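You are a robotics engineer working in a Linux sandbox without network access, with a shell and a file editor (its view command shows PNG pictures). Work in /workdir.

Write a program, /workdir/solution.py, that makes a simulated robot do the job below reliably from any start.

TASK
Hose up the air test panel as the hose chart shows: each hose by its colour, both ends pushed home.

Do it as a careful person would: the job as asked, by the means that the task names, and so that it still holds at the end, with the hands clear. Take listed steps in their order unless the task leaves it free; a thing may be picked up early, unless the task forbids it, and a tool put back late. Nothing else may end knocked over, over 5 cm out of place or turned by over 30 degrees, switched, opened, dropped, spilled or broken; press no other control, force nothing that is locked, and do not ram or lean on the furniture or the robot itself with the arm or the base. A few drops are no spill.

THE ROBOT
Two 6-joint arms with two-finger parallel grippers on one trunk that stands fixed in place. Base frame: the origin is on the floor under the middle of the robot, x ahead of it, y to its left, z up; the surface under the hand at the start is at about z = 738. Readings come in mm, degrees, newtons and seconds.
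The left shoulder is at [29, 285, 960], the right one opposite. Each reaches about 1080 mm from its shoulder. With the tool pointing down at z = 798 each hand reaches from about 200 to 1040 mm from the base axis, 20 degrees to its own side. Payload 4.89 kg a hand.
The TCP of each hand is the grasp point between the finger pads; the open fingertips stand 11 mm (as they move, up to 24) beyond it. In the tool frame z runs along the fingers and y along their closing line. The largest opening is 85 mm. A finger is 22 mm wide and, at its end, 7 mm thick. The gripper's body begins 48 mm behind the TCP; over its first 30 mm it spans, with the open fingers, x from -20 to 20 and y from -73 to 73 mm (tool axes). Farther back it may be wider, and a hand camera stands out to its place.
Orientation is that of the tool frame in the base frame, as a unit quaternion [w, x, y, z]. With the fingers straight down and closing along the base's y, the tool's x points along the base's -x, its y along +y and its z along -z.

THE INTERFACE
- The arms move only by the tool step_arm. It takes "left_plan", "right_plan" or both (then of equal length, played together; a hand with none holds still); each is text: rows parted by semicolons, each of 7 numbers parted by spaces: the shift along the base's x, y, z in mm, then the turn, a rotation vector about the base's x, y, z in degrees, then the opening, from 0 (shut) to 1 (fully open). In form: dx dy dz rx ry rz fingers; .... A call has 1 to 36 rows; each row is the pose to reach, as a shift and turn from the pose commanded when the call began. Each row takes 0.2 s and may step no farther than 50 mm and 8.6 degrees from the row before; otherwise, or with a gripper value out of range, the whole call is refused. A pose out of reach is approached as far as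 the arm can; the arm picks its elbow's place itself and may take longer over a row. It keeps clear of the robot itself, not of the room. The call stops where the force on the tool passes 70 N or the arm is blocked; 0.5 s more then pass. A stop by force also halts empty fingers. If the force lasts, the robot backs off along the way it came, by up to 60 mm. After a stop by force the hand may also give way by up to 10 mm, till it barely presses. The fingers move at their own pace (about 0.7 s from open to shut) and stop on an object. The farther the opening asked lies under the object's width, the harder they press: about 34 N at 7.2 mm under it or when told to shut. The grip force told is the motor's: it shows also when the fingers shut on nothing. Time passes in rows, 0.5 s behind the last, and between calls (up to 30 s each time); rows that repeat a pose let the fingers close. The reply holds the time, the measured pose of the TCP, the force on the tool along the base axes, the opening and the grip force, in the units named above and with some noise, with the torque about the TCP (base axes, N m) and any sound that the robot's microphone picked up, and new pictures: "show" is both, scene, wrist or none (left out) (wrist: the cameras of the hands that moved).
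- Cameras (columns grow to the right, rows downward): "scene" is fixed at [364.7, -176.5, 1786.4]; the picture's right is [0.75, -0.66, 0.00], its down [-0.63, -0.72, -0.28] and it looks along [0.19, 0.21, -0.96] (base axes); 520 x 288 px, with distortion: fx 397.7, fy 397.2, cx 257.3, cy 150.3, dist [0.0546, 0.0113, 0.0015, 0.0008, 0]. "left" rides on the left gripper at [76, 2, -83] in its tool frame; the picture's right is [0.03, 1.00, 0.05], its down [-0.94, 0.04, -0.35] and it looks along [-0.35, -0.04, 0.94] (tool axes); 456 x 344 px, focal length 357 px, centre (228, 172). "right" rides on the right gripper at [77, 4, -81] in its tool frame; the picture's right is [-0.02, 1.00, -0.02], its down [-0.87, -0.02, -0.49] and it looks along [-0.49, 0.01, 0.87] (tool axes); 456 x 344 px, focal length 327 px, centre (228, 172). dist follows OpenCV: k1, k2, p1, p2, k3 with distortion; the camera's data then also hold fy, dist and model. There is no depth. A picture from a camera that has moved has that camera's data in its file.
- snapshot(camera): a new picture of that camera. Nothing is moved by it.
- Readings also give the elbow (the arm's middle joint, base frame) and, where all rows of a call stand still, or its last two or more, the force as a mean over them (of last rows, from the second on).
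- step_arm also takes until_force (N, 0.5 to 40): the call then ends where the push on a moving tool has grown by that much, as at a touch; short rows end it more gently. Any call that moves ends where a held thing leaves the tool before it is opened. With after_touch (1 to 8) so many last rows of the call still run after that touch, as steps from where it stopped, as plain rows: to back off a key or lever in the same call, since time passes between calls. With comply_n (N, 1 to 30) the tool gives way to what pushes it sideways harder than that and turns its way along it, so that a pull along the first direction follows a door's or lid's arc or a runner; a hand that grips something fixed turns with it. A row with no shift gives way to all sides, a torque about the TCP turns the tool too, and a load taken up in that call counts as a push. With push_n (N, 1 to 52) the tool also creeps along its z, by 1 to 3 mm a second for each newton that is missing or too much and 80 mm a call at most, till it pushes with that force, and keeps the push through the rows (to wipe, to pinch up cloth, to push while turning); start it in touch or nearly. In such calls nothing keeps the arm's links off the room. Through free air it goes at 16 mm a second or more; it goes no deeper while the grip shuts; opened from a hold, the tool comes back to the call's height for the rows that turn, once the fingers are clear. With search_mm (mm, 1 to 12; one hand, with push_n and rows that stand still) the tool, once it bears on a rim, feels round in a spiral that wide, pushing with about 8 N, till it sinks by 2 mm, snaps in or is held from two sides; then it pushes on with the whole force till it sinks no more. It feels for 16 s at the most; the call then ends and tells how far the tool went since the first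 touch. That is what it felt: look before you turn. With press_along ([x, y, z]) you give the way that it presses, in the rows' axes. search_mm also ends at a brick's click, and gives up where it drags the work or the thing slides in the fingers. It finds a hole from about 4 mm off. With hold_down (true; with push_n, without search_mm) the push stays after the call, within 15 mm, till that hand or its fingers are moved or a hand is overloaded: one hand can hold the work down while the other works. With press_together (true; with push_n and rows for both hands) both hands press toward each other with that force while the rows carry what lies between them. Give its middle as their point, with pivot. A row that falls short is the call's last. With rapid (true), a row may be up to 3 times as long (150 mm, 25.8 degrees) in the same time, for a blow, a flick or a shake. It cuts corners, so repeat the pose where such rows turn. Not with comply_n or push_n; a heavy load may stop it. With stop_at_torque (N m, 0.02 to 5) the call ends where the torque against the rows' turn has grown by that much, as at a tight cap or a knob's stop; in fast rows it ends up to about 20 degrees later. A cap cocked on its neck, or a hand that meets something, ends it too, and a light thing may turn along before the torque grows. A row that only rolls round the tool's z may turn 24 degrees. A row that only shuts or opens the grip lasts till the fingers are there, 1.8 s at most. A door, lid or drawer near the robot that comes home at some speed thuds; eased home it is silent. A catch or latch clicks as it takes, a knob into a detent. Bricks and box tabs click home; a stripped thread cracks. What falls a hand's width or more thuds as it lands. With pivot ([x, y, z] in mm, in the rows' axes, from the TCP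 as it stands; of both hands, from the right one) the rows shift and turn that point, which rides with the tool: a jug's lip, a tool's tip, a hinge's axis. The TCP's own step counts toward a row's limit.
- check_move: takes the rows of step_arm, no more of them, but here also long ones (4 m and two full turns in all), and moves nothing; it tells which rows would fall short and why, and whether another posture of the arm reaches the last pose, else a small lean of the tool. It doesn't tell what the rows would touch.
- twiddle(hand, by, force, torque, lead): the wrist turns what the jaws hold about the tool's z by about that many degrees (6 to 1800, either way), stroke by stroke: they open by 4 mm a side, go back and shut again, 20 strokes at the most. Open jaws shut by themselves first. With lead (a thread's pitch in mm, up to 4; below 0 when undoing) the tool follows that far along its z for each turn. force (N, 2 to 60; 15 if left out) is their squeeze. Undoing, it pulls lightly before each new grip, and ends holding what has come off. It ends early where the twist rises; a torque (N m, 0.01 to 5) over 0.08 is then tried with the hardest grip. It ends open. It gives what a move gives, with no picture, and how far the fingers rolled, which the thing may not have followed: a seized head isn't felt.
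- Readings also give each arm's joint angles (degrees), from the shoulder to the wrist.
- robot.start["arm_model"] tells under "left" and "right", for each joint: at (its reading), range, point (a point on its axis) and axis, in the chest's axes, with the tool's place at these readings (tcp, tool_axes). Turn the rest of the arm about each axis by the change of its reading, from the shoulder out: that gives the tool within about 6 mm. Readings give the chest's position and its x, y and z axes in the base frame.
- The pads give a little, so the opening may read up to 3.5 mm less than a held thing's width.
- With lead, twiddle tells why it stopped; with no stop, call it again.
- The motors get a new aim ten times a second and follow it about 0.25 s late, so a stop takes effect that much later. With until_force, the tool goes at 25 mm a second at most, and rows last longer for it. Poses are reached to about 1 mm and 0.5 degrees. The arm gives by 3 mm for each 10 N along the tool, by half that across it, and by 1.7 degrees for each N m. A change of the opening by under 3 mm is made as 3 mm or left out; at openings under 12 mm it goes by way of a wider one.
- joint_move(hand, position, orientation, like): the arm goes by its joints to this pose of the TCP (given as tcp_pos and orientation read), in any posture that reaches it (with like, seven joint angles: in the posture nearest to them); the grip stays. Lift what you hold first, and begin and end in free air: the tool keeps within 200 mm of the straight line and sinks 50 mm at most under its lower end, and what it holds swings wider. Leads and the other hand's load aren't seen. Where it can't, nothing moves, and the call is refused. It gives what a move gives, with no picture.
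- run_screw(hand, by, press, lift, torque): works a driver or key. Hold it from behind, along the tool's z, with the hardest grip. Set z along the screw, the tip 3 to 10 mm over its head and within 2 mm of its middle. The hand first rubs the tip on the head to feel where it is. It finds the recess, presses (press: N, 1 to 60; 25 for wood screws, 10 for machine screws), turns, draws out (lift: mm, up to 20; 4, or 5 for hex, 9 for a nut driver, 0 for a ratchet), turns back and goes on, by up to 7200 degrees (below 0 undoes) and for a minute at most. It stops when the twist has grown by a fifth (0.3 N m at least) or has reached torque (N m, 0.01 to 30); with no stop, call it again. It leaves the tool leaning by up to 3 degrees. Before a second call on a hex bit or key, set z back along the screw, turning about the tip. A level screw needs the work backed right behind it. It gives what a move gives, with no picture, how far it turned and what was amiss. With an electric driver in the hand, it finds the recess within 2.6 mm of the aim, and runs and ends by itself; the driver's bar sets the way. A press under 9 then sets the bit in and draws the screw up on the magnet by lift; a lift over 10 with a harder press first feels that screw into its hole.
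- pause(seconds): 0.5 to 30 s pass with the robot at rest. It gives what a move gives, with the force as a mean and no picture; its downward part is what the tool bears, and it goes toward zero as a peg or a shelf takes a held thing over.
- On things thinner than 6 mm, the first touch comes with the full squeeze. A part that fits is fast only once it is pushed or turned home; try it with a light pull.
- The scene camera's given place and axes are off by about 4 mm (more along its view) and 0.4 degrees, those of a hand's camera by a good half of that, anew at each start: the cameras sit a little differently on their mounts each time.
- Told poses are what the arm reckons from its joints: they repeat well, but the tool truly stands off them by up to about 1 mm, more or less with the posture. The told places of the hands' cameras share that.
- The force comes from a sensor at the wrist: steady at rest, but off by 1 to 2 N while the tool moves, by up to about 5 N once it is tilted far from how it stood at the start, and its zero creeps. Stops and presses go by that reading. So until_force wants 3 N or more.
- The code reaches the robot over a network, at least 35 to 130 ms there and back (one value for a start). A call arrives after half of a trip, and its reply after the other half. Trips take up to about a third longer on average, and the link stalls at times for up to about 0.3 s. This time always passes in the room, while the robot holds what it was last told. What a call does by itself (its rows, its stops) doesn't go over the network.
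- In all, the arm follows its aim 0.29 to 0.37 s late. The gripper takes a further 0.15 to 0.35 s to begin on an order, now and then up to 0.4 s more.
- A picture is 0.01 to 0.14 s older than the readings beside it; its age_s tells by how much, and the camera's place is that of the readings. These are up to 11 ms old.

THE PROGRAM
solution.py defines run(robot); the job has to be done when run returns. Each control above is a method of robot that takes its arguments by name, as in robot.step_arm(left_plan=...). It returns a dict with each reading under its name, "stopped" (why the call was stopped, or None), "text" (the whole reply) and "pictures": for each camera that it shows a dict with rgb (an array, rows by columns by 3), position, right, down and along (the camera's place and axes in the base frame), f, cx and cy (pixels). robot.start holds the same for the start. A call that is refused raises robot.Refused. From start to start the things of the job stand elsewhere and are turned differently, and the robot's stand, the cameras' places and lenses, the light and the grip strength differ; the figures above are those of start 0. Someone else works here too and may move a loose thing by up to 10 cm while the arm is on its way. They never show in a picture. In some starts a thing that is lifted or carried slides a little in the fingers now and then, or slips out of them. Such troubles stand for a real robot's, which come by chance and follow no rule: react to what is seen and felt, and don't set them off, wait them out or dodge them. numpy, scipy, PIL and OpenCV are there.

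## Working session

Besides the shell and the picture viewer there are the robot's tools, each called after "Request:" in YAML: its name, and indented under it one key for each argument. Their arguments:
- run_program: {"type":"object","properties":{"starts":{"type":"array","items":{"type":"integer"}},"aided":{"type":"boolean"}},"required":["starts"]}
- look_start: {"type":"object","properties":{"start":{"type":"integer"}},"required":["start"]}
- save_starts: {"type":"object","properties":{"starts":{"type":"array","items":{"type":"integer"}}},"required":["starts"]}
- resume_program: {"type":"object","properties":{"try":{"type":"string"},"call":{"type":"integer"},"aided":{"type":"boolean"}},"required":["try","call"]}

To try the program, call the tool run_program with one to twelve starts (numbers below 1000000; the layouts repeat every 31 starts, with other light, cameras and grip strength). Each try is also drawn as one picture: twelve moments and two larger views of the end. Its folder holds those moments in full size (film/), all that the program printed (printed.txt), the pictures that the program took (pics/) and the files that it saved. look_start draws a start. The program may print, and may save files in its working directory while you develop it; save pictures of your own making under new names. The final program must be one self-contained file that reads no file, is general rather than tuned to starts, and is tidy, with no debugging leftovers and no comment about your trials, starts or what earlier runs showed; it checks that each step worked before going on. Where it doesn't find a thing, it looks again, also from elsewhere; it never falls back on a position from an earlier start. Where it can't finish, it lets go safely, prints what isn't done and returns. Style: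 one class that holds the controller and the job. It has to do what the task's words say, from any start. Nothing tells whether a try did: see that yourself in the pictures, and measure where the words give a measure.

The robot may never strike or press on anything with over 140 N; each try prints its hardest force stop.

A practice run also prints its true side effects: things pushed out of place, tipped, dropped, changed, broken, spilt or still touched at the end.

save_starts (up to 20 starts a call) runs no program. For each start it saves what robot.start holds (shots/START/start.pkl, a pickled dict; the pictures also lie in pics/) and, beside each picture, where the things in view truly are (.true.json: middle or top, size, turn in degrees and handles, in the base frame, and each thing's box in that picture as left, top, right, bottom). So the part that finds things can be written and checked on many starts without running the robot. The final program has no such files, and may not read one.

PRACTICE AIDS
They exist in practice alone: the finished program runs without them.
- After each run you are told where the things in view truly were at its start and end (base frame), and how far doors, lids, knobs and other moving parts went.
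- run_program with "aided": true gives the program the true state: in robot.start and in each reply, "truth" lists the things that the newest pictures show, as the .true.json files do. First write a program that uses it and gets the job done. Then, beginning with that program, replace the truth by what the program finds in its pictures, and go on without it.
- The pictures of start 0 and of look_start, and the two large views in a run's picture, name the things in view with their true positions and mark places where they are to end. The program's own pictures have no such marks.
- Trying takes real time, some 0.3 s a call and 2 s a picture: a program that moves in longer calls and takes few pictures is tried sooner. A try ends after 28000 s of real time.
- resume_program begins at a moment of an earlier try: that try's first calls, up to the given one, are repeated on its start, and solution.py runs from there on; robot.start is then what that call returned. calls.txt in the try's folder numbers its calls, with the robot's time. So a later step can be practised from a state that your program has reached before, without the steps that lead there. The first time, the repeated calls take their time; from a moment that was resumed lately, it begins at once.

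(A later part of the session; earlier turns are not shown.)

```bash
cd /workdir && sed -n 420,830p solution.py
```

```text
        return len(np.unique(pieces[mask & (distance_to(other) < 4)]))

    return pieces_touching(lower, upper) > max(1, pieces_touching(upper, lower))


def sleeve_axes(yaw, rise):
    """Columns: toward the tip, to the left of it, and upward."""
    return Rotation.from_euler("ZY", [yaw, -rise], degrees=True).as_matrix()


def sleeve_outline(eye):
    """Points on a sleeve's outline as seen from eye, and the outline's tangents, in the sleeve's axes."""
    def spoke(angle):
        return np.stack([0 * angle, np.cos(angle), np.sin(angle)], -1)

    ahead, facing, away = np.array([1.0, 0, 0]), np.arctan2(eye[2], eye[1]), np.hypot(eye[1], eye[2])
    taper = (SLEEVE_RADIUS - NECK_RADIUS) / (SLEEVE - BARREL)
    points, tangents = [], []
    for slope, stations in ((0, np.arange(2 - BARREL, -1.5, 1.5)), (taper, np.arange(1 - SLEEVE, -BARREL, 1.0))):
        spread = np.arccos(np.clip((SLEEVE_RADIUS + slope * (eye[0] + BARREL)) / away, -1, 1))
        for side in (1, -1):
            outward = spoke(facing + side * spread)
            points += [x * ahead + (SLEEVE_RADIUS + slope * (x + BARREL)) * outward for x in stations]
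            tangents += [ahead + slope * outward] * len(stations)
    rim = facing + np.linspace(-1.0, 1.0, 13)
    return np.vstack([points, SLEEVE_RADIUS * spoke(rim)]), np.vstack([tangents, spoke(rim + np.pi / 2)])


def fit_plug(views, colour, front, yaw):
    """Fit a sleeve that lies on the bench to its outline in the views; None if it is not there."""
    images = [cv2.GaussianBlur(colour_strength(balanced(view.rgb, view.free > 0), colour), (0, 0), 0.8)
              for view in views]

    def placed(x, points):
        return front + x[:3] + (1 + x[5] / 100) * points @ sleeve_axes(yaw + x[3], x[4]).T

    def misses(x):
        return np.concatenate([((project(view, placed(x, points)) - pixels) * normals).sum(axis=1) / zoom
                               for view, points, pixels, normals, zoom in edges])

    x = np.zeros(6)
    for reach in (5.0, 4.0, 2.5, 1.5, 1.2):
        edges = []
        for view, image in zip(views, images):
            eye = (view.origin - front - x[:3]) @ sleeve_axes(yaw + x[3], x[4])
            zoom = view.f / ((front - view.origin) @ view.axes[:, 2])
            points, tangents = sleeve_outline(eye)
            pixels = project(view, placed(x, points))
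            normals = unit(project(view, placed(x, points + 0.1 * tangents)) - pixels)[:, ::-1] * [1, -1]
            normals *= np.sign(((pixels - pixels.mean(axis=0)) * normals).sum(axis=1))[:, None]
            ticks = np.arange(-reach * zoom, reach * zoom, 0.125)
            lines = pixels[:, None] + ticks[:, None] * normals[:, None]
            fall = sample(image, lines - normals[:, None]) - sample(image, lines + normals[:, None])
            fall = ndimage.gaussian_filter1d(fall, 4, axis=1) * (sample(view.free, lines) > 0.99)
            clear = fall.max(axis=1) > 4
            found = pixels + ticks[fall.argmax(axis=1), None] * normals
            edges.append((view, points[clear], found[clear], normals[clear], zoom))
        x = least_squares(lambda x: np.r_[misses(x) / 0.3, x / [10, 10, 2.5, 20, 5, 5]], x,
                          loss="cauchy", f_scale=reach).x
    if (abs(misses(x)) < 0.7).sum() < 0.6 * len(points) * len(views):
        return None
    return SimpleNamespace(front=front + x[:3], yaw=yaw + x[3], rise=x[4], size=1 + x[5] / 100)


# ---------------------------------------------------------------------------- the job

class HoseFitter:
    """Moves the two arms, and with them hoses up the panel."""

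    def __init__(self, robot):
        self.robot = robot
        self.reply = robot.start
        self.aim = {hand: pose_of(robot.start, hand) for hand in HANDS}
        self.opening = dict.fromkeys(HANDS, FULL_OPENING)
        self.mount = {hand: np.zeros(6) for hand in HANDS}
        self.eye = {}
        for hand in HANDS:
            view, (tcp, turn) = make_view(robot.start, hand), self.aim[hand]
            ahead = turn.inv().apply(view.axes[:, 2])
            self.eye[hand] = (turn.inv().apply(view.origin - tcp), np.degrees(np.arctan2(-ahead[0], ahead[2])))
        self.panel = None
        self.chart = None           # the colour that belongs in each port
        self.filled = {}            # the ports that hold their plug, each with the grip that brought it
        self.first_end = dict.fromkeys(COLOURS, 1)      # the side from which each hose is fitted
        self.surveys = 0
        self.tugged = False         # whether a hand has pulled at a hose, which may have drawn a plug off its stop
        self.heard = Counter()      # the ports' sounds: a plug snaps in and pops out
        self.moves = Counter()      # how often each hose was to be laid out
        self.misses = []            # the spots where a tube was not got, since one last was
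        self.hidden = Counter()     # how often the free end of each half-fitted hose could not be taken
        self.tries = Counter()      # how often a plug was to be taken to each port

    # ------------------------------------------------------------------------ moving

    def play(self, targets, step=40.0, settle=1, show="none", **options):
        """Move each hand of targets in a straight line to its (place, turn)."""
        ways = {hand: np.r_[place - self.aim[hand][0], (turn * self.aim[hand][1].inv()).as_rotvec(degrees=True)]
                for hand, (place, turn) in targets.items()}
        count = max(int(max(np.linalg.norm(way[:3]) / step, np.linalg.norm(way[3:]) / 8.0)) + 1
                    for way in ways.values())
        count = min(count, 36 - settle)
        shares = np.minimum(np.arange(1, count + settle + 1) / count, 1)
        plans = {hand + "_plan": ";".join(
            " ".join(f"{value:.3f}" for value in (*share * way, self.opening[hand] / FULL_OPENING))
            for share in shares) for hand, way in ways.items()}
        self.reply = self.robot.step_arm(show=show, **plans, **options)
        self.heard.update(sound for sound in ("snap", "pop") if sound in self.reply["text"].partition("heard:")[2])
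        reached = not self.reply["stopped"]
        for hand, target in targets.items():
            place, turn = pose_of(self.reply, hand)
            slack = 2.5 + 0.5 * np.linalg.norm(self.reply[hand + "_force"])
            if np.linalg.norm(place - target[0]) > slack or (turn * target[1].inv()).magnitude() > 0.1:
                reached = False
        for hand, target in targets.items():
            self.aim[hand] = target if reached else pose_of(self.reply, hand)
        return reached

    def move(self, hand, place=None, turn=None, **options):
        place = self.aim[hand][0] if place is None else np.asarray(place, float)
        return self.play({hand: (place, self.aim[hand][1] if turn is None else turn)}, **options)

    def spare_reach(self, hand, place, turn):
        """How much farther the arm could stretch with its tool at this pose."""
        model = self.robot.start["arm_model"][hand]
        base, shoulder, _, elbow, wrist, knuckle, flange = np.array(model["point"])
        hinge, spindle = np.array(model["axis"])[[1, 5]]
        flange = knuckle + spindle * ((flange - knuckle) @ spindle)
        links = [np.linalg.norm(np.cross(b - a, hinge)) for a, b in ((shoulder, elbow), (elbow, wrist))]
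        fingers = turn.apply(UP)
        point = (place - np.array(self.robot.start["chest position"]) - base
                 - np.linalg.norm(model["tcp"] - flange) * fingers)
        sideways = np.clip((flange - base) @ hinge / np.hypot(*point[:2]), -1, 1)
        hinge = direction(np.degrees(np.arctan2(point[1], point[0]) - np.arcsin(sideways)) + 90)
        point = point - np.linalg.norm(flange - knuckle) * unit(np.cross(fingers, hinge))
        return sum(links) - np.linalg.norm(np.cross(point, hinge))

    def rest_pose(self, hand):
        return np.array([430.0, SIDE[hand] * 520.0, 1080.0]), attitude(0, 0)

    def best_hand(self, poses):
        """The hand that reaches all these poses most easily, or None."""
        spare = {hand: min(self.spare_reach(hand, *pose) for pose in poses) for hand in HANDS}
        hand = max(HANDS, key=spare.get)
        return hand if spare[hand] > 15 else None

    def make_room(self, hand):
        self.move(OTHER[hand], *self.rest_pose(OTHER[hand]))

    def set_fingers(self, hand, opening):
        """Open or shut the fingers; gives their width afterwards."""
        self.opening[hand] = opening
        self.move(hand, settle=4)
        return self.width(hand)

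    def width(self, hand):
        return self.reply[hand + "_gripper_width"]

    def force(self, hand):
        return np.array(self.reply.get(hand + "_mean force", self.reply[hand + "_force"]), float)

    def rise(self, hand, by, **options):
        return self.move(hand, self.aim[hand][0] + by * UP, step=20, **options)

    def note_tug(self, hand):
        print(f"Something held the {hand} hand back, so all plugs will be pressed once more at the end.")
        self.tugged = True

    def withdraw(self, hand):
        """Lift the open hand clear of the hoses; where one has caught on it, sink, step aside and try again."""
        for aside in (0, 5, -10, 30, -60, 80, -100, 50):
            self.rise(hand, max(5, self.at(0, 0, 200)[2] - self.aim[hand][0][2]), until_force=12)
            if not self.reply["stopped"]:
                return
            self.note_tug(hand)
            place, turn = self.aim[hand]
            if abs(aside) > 10:
                self.opening[hand] = WIDE_OPENING
            sunk = place - np.clip(place[2] - self.at(0, 0, 85)[2], 0, 70) * UP
            self.move(hand, sunk + turn.apply([0, aside, 0]), step=10, until_force=10)

    def touch_down(self, hand, place, turn):
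        """Lower the fingers until they touch the bench about there; gives its height, or None."""
        self.move(hand, place + 80 * UP, turn)
        self.move(hand, place + 58 * UP, step=15, settle=2)
        if self.move(hand, place + 14 * UP, step=4.5, settle=2, until_force=14):
            self.move(hand, place - 7 * UP, step=1.7, until_force=5)
            if self.aim[hand][0][2] > place[2] + 2:     # perhaps only a tube that the hand bends aside
                self.move(hand, place - 7 * UP, step=1.2, until_force=8)
        touch = pose_of(self.reply, hand)[0][2]
        if not self.reply["stopped"] or touch > place[2] + 4:
            self.rise(hand, 10)
            self.withdraw(hand)
            return None
        self.move(hand, np.r_[place[:2], touch + 0.8], turn)
        return touch - finger_drop(turn, self.opening[hand])

    def at(self, s, d, h):
        """The place in the base frame of a place in the panel's frame."""
        s, d, h = (np.asarray(value, float)[..., None] for value in (s, d, h))
        return (self.panel.ports[0] + s * direction(self.panel.yaw - 90) - d * direction(self.panel.yaw)
                + (h - PORT_HEIGHT) * UP)

    # ------------------------------------------------------------------------ looking

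    def viewpoint(self, hand, target, distance, slant, yaw):
        """The pose whose camera looks at target from that distance, slanted from straight down."""
        offset, lean = self.eye[hand]
        turn = attitude(yaw, slant - lean)
        return target - distance * direction(yaw, slant - 90) - turn.apply(offset), turn

    def look(self, targets):
        self.play(targets, settle=2, show="wrist")
        views = []
        for hand in targets:
            reply = self.reply
            if hand not in reply["pictures"]:
                reply = {**reply, "pictures": self.robot.snapshot(camera=hand)["pictures"]}
            views.append(remounted(make_view(reply, hand), self.mount[hand]))
        return views

    def find_panel(self):
        """Find the row of blue collars roughly, from high up."""
        z = NOMINAL_BENCH + PORT_HEIGHT
        for x, y, slant in ((850, 170, 47), (930, 210, 52), (760, 200, 42), (900, 150, 45)):
            views = self.look({hand: self.viewpoint(hand, np.array([x, SIDE[hand] * y, z]), 500, slant, 0)
                               for hand in HANDS})
            row = match_port_row(np.vstack([blue_dots(view, z) for view in views]))
            if row is not None:
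                origin, step = row
                self.panel = SimpleNamespace(
                    ports=np.r_[origin, z] + np.outer(PORT_PATTERN, np.r_[step, 0]),
                    yaw=np.degrees(np.arctan2(step[1], step[0])) + 90, spacing=PORT_PATTERN * np.linalg.norm(step))
                if self.measure_panel():
                    return True
        return False

    def measure_panel(self):
        """Look at the collars closely from many sides; fix the ports and the cameras' mounts by them."""
        views = []
        middle = self.panel.spacing[-1] / 2
        for hand in HANDS:
            self.make_room(hand)
            for out, distance, slant, swing in ((230, 210, 42, 25), (230, 210, 66, -25), (130, 200, 50, -40),
                                                (90, 210, 66, 25), (30, 220, 42, 0), (-50, 230, 66, -20),
                                                (-150, 240, 58, -25)):
                target = self.at(middle - SIDE[hand] * out, 0, PORT_HEIGHT + 20)
                pose = self.viewpoint(hand, target, distance, slant, self.panel.yaw + SIDE[hand] * swing)
                if self.spare_reach(hand, *pose) > 15:
                    views += self.look({hand: pose})
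        fit = self.panel
        for reach in (20, 8):
            sightings = []
            for view in views:
                found = {k: find_collar(view, port, direction(fit.yaw - 90), reach) for k, port in enumerate(fit.ports)}
                ports = [k for k in found if found[k] is not None]
                if ports:
                    sightings.append((view, ports, np.array([found[k] for k in ports])))
            if len({k for _, ports, _ in sightings for k in ports}) < (len(PORT_PATTERN) if reach < 10 else 5):
                return False
            fit = adjust_panel(sightings, fit.ports[0], fit.yaw, fit.spacing)
        if fit.error > 1.5:
            return False
        self.panel, self.mount = fit, fit.mount
        return True

    def read_chart(self):
        """Read the chart behind the panel until two looks agree."""
        readings = []
        for hand, shift, distance, slant in (("right", 30, 470, 68), ("left", -30, 470, 68), ("left", -110, 470, 62),
                                             ("right", 110, 470, 62), ("right", 0, 560, 66), ("left", 0, 560, 66),
                                             ("left", 60, 400, 66), ("right", -60, 400, 66)):
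            middle = self.at(self.panel.spacing[-1] / 2 + shift, -220, 210)
            self.make_room(hand)
            view, = self.look({hand: self.viewpoint(hand, middle, distance, slant, self.panel.yaw)})
            colours = chart_colours(view, middle, direction(self.panel.yaw - 90))
            if colours and colours in readings:
                self.chart = colours
                return True
            readings.append(colours)
        return False

    def map_bench(self, views):
        """Where each hose lies according to these views; plugs that sit in their ports are left out."""
        for view in views:
            for s in self.panel.spacing[list(self.filled)]:
                corners = box_corners([s - 9, s + 9], [-5, SLEEVE + 5], [PORT_HEIGHT - 8, PORT_HEIGHT + 8])
                cv2.fillConvexPoly(view.free, cv2.convexHull(project(view, self.at(*corners.T)).astype(np.int32)), 0)
        d, s = np.indices(MAP_SIZE[::-1]) + MAP_CORNER[::-1, None, None]
        picture, seen = stitch(views, self.at(s, d, 6))
        masks = hose_masks(picture, seen)
        return SimpleNamespace(masks=masks, clutter=np.any(list(masks.values()), axis=0))

    def survey(self):
        """Map the whole bench with both cameras, each time from slightly different places."""
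        self.surveys += 1
        middle = self.panel.spacing[-1] / 2 + 30 * (self.surveys % 3 - 1)
        self.opening = dict.fromkeys(HANDS, FULL_OPENING)
        views = []
        for d, slant in ((320, 8), (150, 12), (-20, 24)):
            views += self.look({hand: self.viewpoint(hand, self.at(middle - SIDE[hand] * 195, d, 0), 430, slant,
                                                     self.panel.yaw) for hand in HANDS})
        self.filled = {port: grip for port, grip in self.filled.items() if not self.seen_empty(views[-2:], port)}
        return self.map_bench(views)

    def seen_empty(self, views, port):
        """Whether the views show that a port lacks a sleeve of its colour."""
        d, s = np.mgrid[6:22, -3:4]
        shares = []
        for view in views:
            pixels = project(view, self.at(self.panel.spacing[port] + s, d, PORT_HEIGHT))
            if sample(view.free, pixels).min() > 0.99:
                rgb = balanced(view.rgb, view.free > 0)
                shares.append(colour_masks(sample(rgb, pixels), np.median(rgb[view.free > 0]))[self.chart[port]].mean())
        return max(shares, default=1) < 0.3

    def view_plug(self, hand, front, yaw):
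        """Two close views of a plug, from behind its left and its right."""
        views = []
        for swing in (-32, 32):
            views += self.look({hand: self.viewpoint(hand, front + 25 * direction(yaw + swing), 225, 32, yaw + swing)})
        return views

    # ------------------------------------------------------------------------ taking hold

    def hand_fits(self, place, turn, opening):
        """Whether the hand, coming down to this pose, clears the panel, the plugs in it and the parts beside it.

        The tubes of those plugs may be bent down a little.
        """
        along, out = np.arange(-45, self.panel.spacing[-1] + 45, 4), np.arange(0, MAP_SIZE[1], 4)
        edges = [box_corners(along, [d + 2], np.arange(h, 0, -8)) for d, h in PANEL_PROFILE]
        edges += [box_corners([s - 2], out, [h]) for s, h in PARTS_PROFILE]
        for s in self.panel.spacing[list(self.filled)]:
            for d in range(0, 58, 3):
                radius, top = (np.interp(d, [BARREL, SLEEVE, 58], [SLEEVE_RADIUS, NECK_RADIUS, end])
                               for end in (0, -24))
                edges.append(box_corners([s - radius, s + radius], [d], np.arange(PORT_HEIGHT + top, 0, -6)))
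        return not within_hand(turn.inv().apply(self.at(*np.vstack(edges).T) - place), opening).any()

    def has_room(self, bench, colour, plug):
        """Whether the fingers find bare bench on both sides of a plug."""
        for other, mask in bench.masks.items():
            inner, outer = (12.5, 19) if other == colour else (0, 20 if other in self.loose_hoses() else 14)
            ahead, aside = turned(*(spots(mask) - plug.spot).T, plug.angle)
            if ((-28 < ahead) & (ahead < -1) & (inner <= abs(aside)) & (abs(aside) < outer)).sum() > 12:
                return False
        return True

    def grasp_pose(self, front, yaw, rise, pitch, skew):
        """The pose with the fingertips on the bench on both sides of a sleeve, leaning against it by pitch."""
        turn = attitude(yaw + skew, pitch + rise)
        middle = front - (BARREL + 1 - FINGER_WIDTH / 2 / np.cos(np.radians(pitch))) * direction(yaw, rise)
        fingers, z = turn.apply(UP), self.at(0, 0, finger_drop(turn, PLUG_OPENING))[2]
        return middle + fingers * (z - middle[2]) / fingers[2], turn

    def plan_grasp(self, bench, colour, plug, goals):
        """The hand, its lean and its skew against a plug, to take that plug to these places; or None."""
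        anchor, front = self.anchor_of(colour), self.at(*plug.spot, SLEEVE_RADIUS)
        if anchor and not anchor.gap[0] < (plug.spot - GRIP_SETBACK * heading(plug.angle))[0] < anchor.gap[1]:
            return None
        if abs(plug.angle) > 120 or not self.has_room(bench, colour, plug):
            return None
        for spare, skew, pitch in product((5, 2, 0), (0, 6, -6, 12, -12), PITCHES):
            place, turn = self.grasp_pose(front, self.panel.yaw + plug.angle, 0, pitch, skew)
            poses = [(place, turn), (place + max(h for _, _, h in goals) * UP, turn)]
            hand = self.best_hand(poses + [self.holding_pose(*goal, pitch) for goal in goals])
            if hand and self.hand_fits(place, turn, PLUG_OPENING + 2 * spare):
                return hand, pitch, skew
        return None

    def holding_pose(self, s, d, h, pitch):
        """About the pose of a hand that holds a plug there, pointing at the panel."""
        return self.at(s, d + 20, h + 20), attitude(self.panel.yaw, pitch)

    def pick_plug(self, colour, seen, hand, pitch, skew):
        """Take hold of a plug that the survey showed; gives how it sits in the hand, or None."""
        front, yaw = self.at(*seen.spot, SLEEVE_RADIUS), self.panel.yaw + seen.angle
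        self.make_room(hand)
        self.opening[hand] = PLUG_OPENING
        plug = fit_plug(self.view_plug(hand, front, yaw), colour, front, yaw)
        if plug is None:
            return None
        floor = self.touch_down(hand, *self.grasp_pose(plug.front, plug.yaw, plug.rise, pitch, skew))
        if floor is None:
            return None
        front, width = plug.front, self.set_fingers(hand, 0)
        if abs(width - 2 * SLEEVE_RADIUS * plug.size) > 2.5:
            return self.let_go(hand)
        resting = floor + width / 2 + BARREL * max(direction(0, plug.rise)[2], 0)
        if front[2] < resting + 2.5:
            front = np.r_[front[:2], resting]
        place, turn = pose_of(self.reply, hand)
        grip = Grip(hand, colour, width, turn.inv().apply(front - place) * [1, 0, 1], seen.side, pitch,
                    size=width / 2 / SLEEVE_RADIUS)
        overhung = (front - self.at(0, 35, 0)) @ direction(self.panel.yaw)
        if overhung > 0:
            self.move(hand, place + 8 * UP - overhung * direction(self.panel.yaw), step=8)
        return grip

    def choose_hold(self, bench, colour, lead):
        """A hand, a free stretch of tube for it about lead behind a plug, and the place of that plug; or None."""
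        mask, anchor = bench.masks[colour], self.anchor_of(colour)
        holds, heads = find_holds(mask, bench.clutter), [plug.spot for plug in self.free_plugs(bench, colour)]
        if anchor:
            holds, tail = (rows[(abs(rows[:, 0] - anchor.s) > 25) | (rows[:, 1] > 130)]
                           for rows in (holds, spots(mask)))
            heads = heads or sorted(tail, key=lambda spot: spot[1] - abs(spot[0] - anchor.s))[:1]
        elif mask.any() and not len(holds):     # perhaps a loop that stands on edge
            holds = np.array([[s, d, line_through(spots(mask))[1]] for s, d in spots(mask)[::30]])
        if not len(holds):
            return None
```

```bash
cd /workdir && sed -n 830,1230p solution.py
```

```text
            return None
        options = []
        for head in heads or [spots(mask)[distance_to(~mask)[mask].argmax()]]:
            for hold in holds:
                ahead, aside = turned(*(head - hold[:2]), hold[2])
                missed = sum(np.linalg.norm(hold[:2] - spot) < 15 for spot in self.misses)
                options.append((abs(abs(ahead) - lead) + 2 * abs(aside) + 100 * missed, hold, head))
        for _, (s, d, angle), head in sorted(options, key=lambda option: option[0]):
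            place, turn = self.tube_pose(s, d, angle)
            hand = self.best_hand([(place, turn), (self.at(s, d, 100 if anchor else CARRY_HEIGHT), turn)])
            if hand and self.hand_fits(place, turn, HOSE_OPENING):
                return hand, np.array([s, d]), head
        return None

    def check_hold(self, hand, colour, spot):
        """Look down on that stretch of tube from close by.

        Gives its (s, d), its heading, and whether it is a loop on edge, whose two legs show as one band; or None.
        """
        self.make_room(hand)
        poses = [self.viewpoint(hand, self.at(*spot, 0), 250, slant, self.panel.yaw) for slant in range(0, 25, 4)]
        pose = next((pose for pose in poses if self.spare_reach(hand, *pose) > 15), poses[-1])
        seen = self.map_bench(self.look({hand: pose}))
        holds = find_holds(seen.masks[colour], seen.clutter)
        gaps = np.linalg.norm(holds[:, :2] - spot, axis=1)
        if gaps.min(initial=np.inf) < 30:
            return holds[gaps.argmin(), :2], holds[gaps.argmin(), 2], False
        tube, around = spots(seen.masks[colour]), spots(seen.clutter)
        gaps = np.linalg.norm(tube - spot, axis=1)
        if gaps.min(initial=np.inf) < 30 and not self.anchor_of(colour):
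            middle, angle, scatter = line_through(around[np.linalg.norm(around - tube[gaps.argmin()], axis=1) < 28])
            if scatter < 7.5:
                return middle, angle, True
        return None

    def tube_pose(self, s, d, angle):
        return self.at(s, d, finger_length(HOSE_OPENING)), attitude(self.panel.yaw + angle, 0)

    def feel_for_tube(self, hand):
        """Shut the fingers on a tube, also higher up, as a loop may stand off the bench; gives their width."""
        for _ in range(2):
            if self.set_fingers(hand, 0) > 2:
                return self.width(hand)
            self.set_fingers(hand, HOSE_OPENING + 10)
            self.rise(hand, 25, until_force=8)
        return self.set_fingers(hand, 0)

    def pick_tube(self, bench, colour):
        """Take hold of a hose by its tube, where its plugs cannot be taken; gives the grip, or None."""
        farther = (7 if self.anchor_of(colour) else 25) * (self.moves[colour] // 2 % 3)
        choice = self.choose_hold(bench, colour, 65 + farther)
        if not choice:
            return None
        hand, spot, head = choice
        self.misses.append(spot)
        hold = self.check_hold(hand, colour, spot)
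        if not hold:
            return None
        spot, angle, on_edge = hold
        self.opening[hand] = 2 * HOSE_OPENING if on_edge else HOSE_OPENING
        if not self.touch_down(hand, *self.tube_pose(*spot, angle)):
            return None
        if on_edge:     # held by its upper leg alone, the hose comes to hang open
            self.rise(hand, 25, until_force=8)
        width = self.feel_for_tube(hand)
        if not 2 < width < 8:
            return self.let_go(hand)
        self.misses.clear()
        forward = (head - spot) @ heading(angle) > 0
        body_left = turned(*(spots(bench.masks[colour]).mean(axis=0) - spot), angle)[1] > 0
        return Grip(hand, colour, width, (finger_length(width) - SLEEVE_RADIUS) * UP, -1 if body_left == forward else 1,
                    yaw=0 if forward else np.copysign(180, angle), lead=min(np.linalg.norm(head - spot), 130))

    # ------------------------------------------------------------------------ carrying

    def holds_on(self, grip):
        return self.width(grip.hand) > max(1.5, grip.width - 2.5)

    def carry(self, grip, way, **options):
        """Lift what is held and bring it through these places, pointing at the panel; False if that fails."""
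        hand, turn = grip.hand, attitude(self.panel.yaw + np.clip(grip.yaw, -120, 120), grip.pitch)
        places = [self.at(*place) + self.panel.offset[hand] - turn.apply(grip.front) for place in way]
        if self.holds_on(grip):
            self.rise(hand, max(0, places[0][2] - self.aim[hand][0][2]), **options)
        for place, (_, _, h) in zip(places, way):
            if not self.reply["stopped"] and self.holds_on(grip):
                self.move(hand, place, turn, step=20, settle=3 if h == CARRY_HEIGHT else 0, **options)
        if not self.holds_on(grip):
            print(f"The {grip.colour} hose slipped out of the {hand} hand and will be taken anew.")
        elif self.reply["stopped"]:
            self.note_tug(hand)
        return not self.reply["stopped"] and self.holds_on(grip)

    def put_aside(self, bench, grip):
        """Lay the held hose out on clear bench, so that its plugs can be taken."""
        anchor = self.anchor_of(grip.colour)
        if anchor and anchor.lane is None:
            there = self.carry(grip._replace(yaw=-35), [(anchor.gap[0] + 50, 55, 75)], until_force=7)
        elif anchor:
            there = self.carry(grip, [(anchor.lane, max(40, 25 + grip.lead), 13 if grip.lead else 75)], until_force=7)
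        else:
            s, d = self.parking_place(bench, grip)
            landing = (s + (25 + grip.lead / 2) * grip.side, d + grip.lead / 2)
            there = self.carry(grip, [(*landing, CARRY_HEIGHT), (*landing, LANDING_HEIGHT), (s, d + grip.lead, 40)])
        if there:
            place, turn = self.aim[grip.hand]
            self.move(grip.hand, np.r_[place[:2], self.at(0, 0, finger_drop(turn, 0) + 1.5)[2]], step=4, until_force=6)
        self.let_go(grip.hand, WIDE_OPENING if there else PLUG_OPENING + 3)

    def let_go(self, hand, opening=PLUG_OPENING + 3):
        self.set_fingers(hand, opening)
        self.withdraw(hand)

    # ------------------------------------------------------------------------ making way

    def ports_of(self, colour):
        return [port for port, wanted in enumerate(self.chart) if wanted == colour]

    def anchor_of(self, colour):
        """The port that holds this hose, and the gap between plugged ports in which its other end can be taken.

        The lane is the s at which that end can be laid down, unless it would spring back under another plug.
        None if the hose is loose.
        """
        for port, side in zip(self.ports_of(colour), (1, -1)):
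            if port in self.filled:
                s = self.panel.spacing[port]
                edges = sorted(x for x in side * (self.panel.spacing[list(self.filled)] - s) if 0 <= x < 150) + [300]
                near, far = next((a, b) for a, b in zip(edges, edges[1:]) if b - a > 90)
                return SimpleNamespace(port=port, s=s, gap=sorted([s + side * (near + 15), s + side * (far - 15)]),
                                       lane=None if near else s + side * min(far / 2 - 4, 65))
        return None

    def loose_hoses(self):
        return [colour for colour in COLOURS if not self.anchor_of(colour)]

    def free_plugs(self, bench, colour):
        return find_plugs(bench.masks[colour], 1 if self.anchor_of(colour) else 2)

    def lying_on(self, bench, colour):
        return [other for other in self.loose_hoses()
                if other != colour and lies_on(bench.masks[other], bench.masks[colour])]

    def in_the_way(self, bench, colour):
        """The loose hoses that lie on this one or in front of its ports."""
        left, right = self.panel.spacing[self.ports_of(colour)]
        left, right = left - 40, max(right + 30, left + 200)
        found = self.lying_on(bench, colour)
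        for other in self.loose_hoses():
            s, d = spots(bench.masks[other]).T
            if other != colour and ((left < s) & (s < right) & (d < FITTED_DEPTH)).sum() > 60:
                found.append(other)
        return [other for other in dict.fromkeys(found) if self.moves[other] < 6]

    def parking_place(self, bench, grip):
        """The clearest (s, d) in the hand's reach for the held end of a hose, near the hose's ports."""
        room = distance_to(bench.clutter & ~bench.masks[grip.colour])
        wanted = self.panel.spacing[self.ports_of(grip.colour)].mean()
        options = []
        for middle in range(10, int(self.panel.spacing[-1]) - 30, 10):
            for d in (PARKING_ROW - 20, PARKING_ROW, PARKING_ROW + 20):
                s, (column, row) = middle - 45 * grip.side, (np.array([middle, d]) - MAP_CORNER).astype(int)
                crowd = np.maximum(25 - room[row - 15:row + 170, column - 55:column + 55], 0).mean()
                spare = self.spare_reach(grip.hand, self.at(s, d, 30), attitude(self.panel.yaw, grip.pitch))
                cost = 600 * crowd + 1000 * max(0, 40 - spare) + abs(middle - wanted) + abs(d - PARKING_ROW)
                options.append((cost, s, d))
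        return min(options)[1:]

    def park(self, bench, wanted):
        """Lay out the uppermost of the wanted hoses or one that lies on them; failing that, one that touches them."""
        heap = list(wanted)
        for colour in heap:
            heap += [other for other in self.lying_on(bench, colour) if other not in heap]
        near = distance_to(np.any([bench.masks[colour] for colour in heap], axis=0)) < 15
        touching = [other for other in self.loose_hoses() if other not in heap and bench.masks[other][near].sum() > 60]
        colour = min(heap + touching, key=lambda colour: (
            self.moves[colour] + 2.5 * bool(colour in touching or self.lying_on(bench, colour))))
        plugs = self.free_plugs(bench, colour) if colour in self.loose_hoses() and self.moves[colour] % 3 < 2 else []
        for plug in sorted(plugs, key=lambda plug: abs(plug.angle))[::-1 if self.moves[colour] % 3 else 1]:
            plan = self.plan_grasp(bench, colour, plug, [(plug.spot[0], PARKING_ROW, CARRY_HEIGHT)])
            if plan:
                grip = self.pick_plug(colour, plug, *plan)
                break
        else:
            grip = self.pick_tube(bench, colour)
        self.moves[colour] += 1
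        if grip:
            self.put_aside(bench, grip)

    # ------------------------------------------------------------------------ plugging in

    def feed(self, grip, port, aim, **options):
        """Bring the held sleeve's front to aim, a shift and a turn from its seat in the port's axes.

        Gives the shift that was reached, and the force and the torque on the sleeve's front.
        """
        hand, axes = grip.hand, sleeve_axes(self.panel.yaw, 0)
        seat = self.at(self.panel.spacing[port], COLLAR_DEPTH, PORT_HEIGHT) + self.panel.offset[hand]
        turn = Rotation.from_rotvec(axes @ aim[3:], degrees=True) * attitude(self.panel.yaw, grip.pitch + NOSE_UP)
        self.move(hand, seat + axes @ aim[:3] - turn.apply(grip.front), turn, **options)
        place, turn = pose_of(self.reply, hand)
        lever, force = turn.apply(grip.front), self.force(hand)
        torque = self.reply[hand + "_torque"] - np.cross(lever / 1000, force)
        return (place + lever - seat) @ axes, np.r_[force @ axes, torque @ axes]

    def press(self, grip, port, start, inside=False):
        """Push the held plug on from start in small steps, giving way to side forces and torques.

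        Tells whether it is "home", "stuck" on the way, or "outside" against the port's rim,
        and how deep a light push brought it.
        """
        aim, rock, snaps, result = np.r_[start, 0.0, 0.0, 0.0], ROCK, self.heard["snap"], None
        shift, unloaded = self.feed(grip, port, aim, step=6, settle=3)
        push, depth = 0, shift[0]
        while result is None:
            aim[0], rock = aim[0] + (2.5 if push < 45 else 1.5), -rock
            before, (shift, load) = shift, self.feed(grip, port, aim + rock * (push > 25), step=1.5, settle=2)
            load -= unloaded
            push, snapped = -load[0], self.heard["snap"] > snaps
            depth = shift[0] if push < 28 else depth
            inside = inside or shift[0] > 3 - STEM * grip.size
            if snapped and push > 22 and shift[0] - before[0] < 0.6:
                result = "home"
            elif not snapped and push > 16 and not inside:
                result = "outside"
            elif push > HARDEST_PUSH or shift[0] > 8 or aim[0] > 30 or self.reply["stopped"]:
                result = "home" if snapped else "stuck"
            elif shift[0] > 1 - STEM * grip.size:
                aim += np.clip(GIVE * (load - np.clip(load, -UNSURE, UNSURE)), -1, 1)
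        if result == "home":
            shift = self.rock_home(grip, port, aim, FIRM_PUSH - push)
        self.feed(grip, port, np.r_[shift - [0.5, 0, 0], aim[3:] + [0, NOSE_UP, 0]], step=3)
        return result, depth

    def rock_home(self, grip, port, aim, harder):
        """Push that much harder and rock the plug, as friction may hold it just short of its seat; gives its shift."""
        aim = aim + np.r_[harder / ARM_STIFFNESS, np.zeros(5)]
        for rock in (ROCK, -ROCK, 0):
            shift, _ = self.feed(grip, port, aim + rock, step=1.5, settle=2)
        return shift

    def sleeve_grip(self, grip, pitch, back):
        """The grip on a plug in its port, with the fingers' edge that far behind the sleeve's front."""
        edge = np.array([-FINGER_WIDTH / 2, 0, finger_length(0) - 7])
        return grip._replace(pitch=pitch, front=edge + back * held_axis(pitch + NOSE_UP))

    def regrip(self, grip, port, depth, back):
        """Take a plug anew that is stuck at this depth in its port."""
        pitch = next((pitch for pitch in PITCHES if self.spare_reach(
            grip.hand, *self.holding_pose(self.panel.spacing[port], 0, PORT_HEIGHT, pitch)) > 15), grip.pitch)
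        grip = self.sleeve_grip(grip, pitch, back)
        self.set_fingers(grip.hand, PLUG_OPENING - 2)
        self.feed(grip, port, np.r_[depth, np.zeros(5)], step=6)
        return grip._replace(width=self.set_fingers(grip.hand, 0))

    def push_home(self, grip, port):
        """Push the held plug into the port; gives None once it is home, else the grip with the plug drawn out again.

        A plug that does not go in may have tipped between the fingers, so it is offered again as if it had.
        """
        jams = 0
        for tilt, aside in ((0, 0), (6, 0), (-5, 0), (12, 0), (0, 2.2), (0, -2.2), (-11, 0), (18, 0)):
            swing = GRIP_SETBACK * (held_axis(grip.pitch - tilt) - held_axis(grip.pitch))
            tipped = grip._replace(pitch=grip.pitch - tilt, front=grip.front + swing)
            start = np.array([-STEM * grip.size - 5, aside, 0])
            result, depth = self.press(tipped, port, start)
            if result == "stuck":
                # Fingers on the sleeve's taper do not slip, and leave the plug free to line itself up.
                behind = self.regrip(grip, port, depth, grip.size * (BARREL + SLEEVE) / 2)
                if behind.width > HOSE_RADIUS:
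                    result, _ = self.press(behind, port, [depth - 3, 0, 0], inside=True)
                if result != "home":
                    grip = tipped = self.regrip(grip, port, depth, 4)
                    jams += 1
            if result == "home":
                return None
            self.feed(tipped, port, np.r_[start, 0, 0, 0], step=3)
            if jams == 2 or self.width(grip.hand) < 1.5 * SLEEVE_RADIUS:
                break
        print(f"A {grip.colour} plug did not go home and will be taken anew.")
        return grip

    def plug_in(self, bench, grip, port):
        """Bring the held plug to its port and push it home.

        A hanging mate is set down and then drawn to the left, so that it comes to rest as far to the
        right of the plugged ports as its hose allows.
        """
        s = self.panel.spacing[port]
        way = [(s, 30, 75), (s, 25, PORT_HEIGHT)]
        if not self.anchor_of(grip.colour):
            run_in = RUN_IN[grip.side]
            way = [(s + run_in, 35, CARRY_HEIGHT), (s + run_in, 35, LANDING_HEIGHT), (s + 0.6 * run_in, 30, 100)] + way
        held = grip
        if self.carry(grip, way):
            held = self.push_home(grip, port)
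        if held:
            self.put_aside(bench, held)
        else:
            self.filled[port] = grip
            self.let_go(grip.hand)

    def take_fitted(self, port):
        """Take hold of the plug in a port; gives the grip, or None."""
        grip = self.sleeve_grip(self.filled[port], self.filled[port].pitch, 4)
        self.make_room(grip.hand)
        self.opening[grip.hand] = PLUG_OPENING
        self.feed(grip, port, np.r_[80 * UP, 0, 0, 0])
        self.feed(grip, port, np.zeros(6), step=5, until_force=10)
        if self.reply["stopped"] or self.set_fingers(grip.hand, 0) < 1.5 * SLEEVE_RADIUS:
            return self.let_go(grip.hand)
        return grip._replace(width=self.width(grip.hand))

    def press_again(self, port):
        """Make sure that the plug in a port still sits at its stop."""
        grip = self.take_fitted(port)
        if grip:
            shift = self.rock_home(grip, port, np.zeros(6), HARDEST_PUSH - 10)
            self.feed(grip, port, np.r_[shift - [0.5, 0, 0], 0, NOSE_UP, 0], step=3)
            self.let_go(grip.hand)

    def unplug(self, bench, port):
        """Pull a plug out by its sleeve and lay its hose aside."""
        grip, s = self.take_fitted(port), self.panel.spacing[port]
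        if not grip:
            return
        for back in range(4, 44, 4):
            shift, load = self.feed(grip, port, np.r_[-back, np.zeros(5)], step=2, settle=2)
            if not self.holds_on(grip):
                break
            if shift[0] < -STEM - 4 and load[0] < 8:
                del self.filled[port]
                self.heard["pop"] -= 1
                self.carry(grip, [(s, 30, PORT_HEIGHT), (s, 130, 110)])
                self.put_aside(bench, grip)
                return
        self.note_tug(grip.hand)
        self.let_go(grip.hand)

    # ------------------------------------------------------------------------ the whole job

    def advance(self, bench, colour):
        """Do the next thing toward fitting this hose."""
        anchor, side = self.anchor_of(colour), self.first_end[colour]
        port = next(port for port in self.ports_of(colour)[::side] if port not in self.filled)
        blocking, s = self.in_the_way(bench, colour), self.panel.spacing[port]
        if blocking:
            return self.park(bench, blocking)
        goals = [(s, -18, PORT_HEIGHT), (s, 30, 75) if anchor else (s + RUN_IN[side], 35, CARRY_HEIGHT)]
        plans = [(plug, *plan) for plug in self.free_plugs(bench, colour) if anchor or plug.side == side
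                 for plan in [self.plan_grasp(bench, colour, plug, goals)] if plan]
        self.tries[port] += bool(plans)
        if plans and self.tries[port] % 3:
            grip = self.pick_plug(colour, *plans[0])
            return grip and self.plug_in(bench, grip, port)
        self.hidden[colour] += bool(anchor)
        if not anchor or anchor.lane is not None and self.hidden[colour] % 4:
            return self.park(bench, [colour])
        print(f"The {colour} hose's free end cannot be taken, so the hose is begun anew from that end.")
        self.first_end[colour], self.hidden[colour] = 1 if port < anchor.port else -1, 0
        return self.unplug(bench, anchor.port)

    def missing(self):
        """The colours of the hoses that lack a plug in a port, from left to right."""
        return [colour for colour in dict.fromkeys(self.chart) if not set(self.ports_of(colour)) <= set(self.filled)]

    def hose_up(self):
        """Fit the hoses from left to right, until a look shows each port with its plug."""
        rounds = Counter()
        while True:
            bench = self.survey()
            colour = next((colour for colour in self.missing() if rounds[colour] < 30), None)
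            if colour is None:
                break
            rounds[colour] += 1
            self.advance(bench, colour)
        if self.tugged or self.heard["pop"] > 0:
            for port in sorted(self.filled):
                self.press_again(port)
            self.survey()

    def work(self):
        """Do the job and leave the hands clear; gives what is not done, or None."""
        try:
            if not self.find_panel():
                return "the panel's ports were not found, so no hose is fitted"
            if not self.read_chart():
                return "the hose chart could not be read, so no hose is fitted"
            self.hose_up()
        except self.robot.Refused as refusal:
            for hand in HANDS:
                self.let_go(hand)
            return f"{len(PORT_PATTERN) - len(self.filled)} plugs are not in, as a move was refused ({refusal})"
        finally:
            self.play({hand: pose_of(self.robot.start, hand) for hand in HANDS})
        return "these hoses are not home at both ends: " + ", ".join(self.missing()) if self.missing() else None


def run(robot):
    undone = HoseFitter(robot).work()
    print(f"Not done: {undone}." if undone else "All hoses are fitted as the chart shows.")
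```

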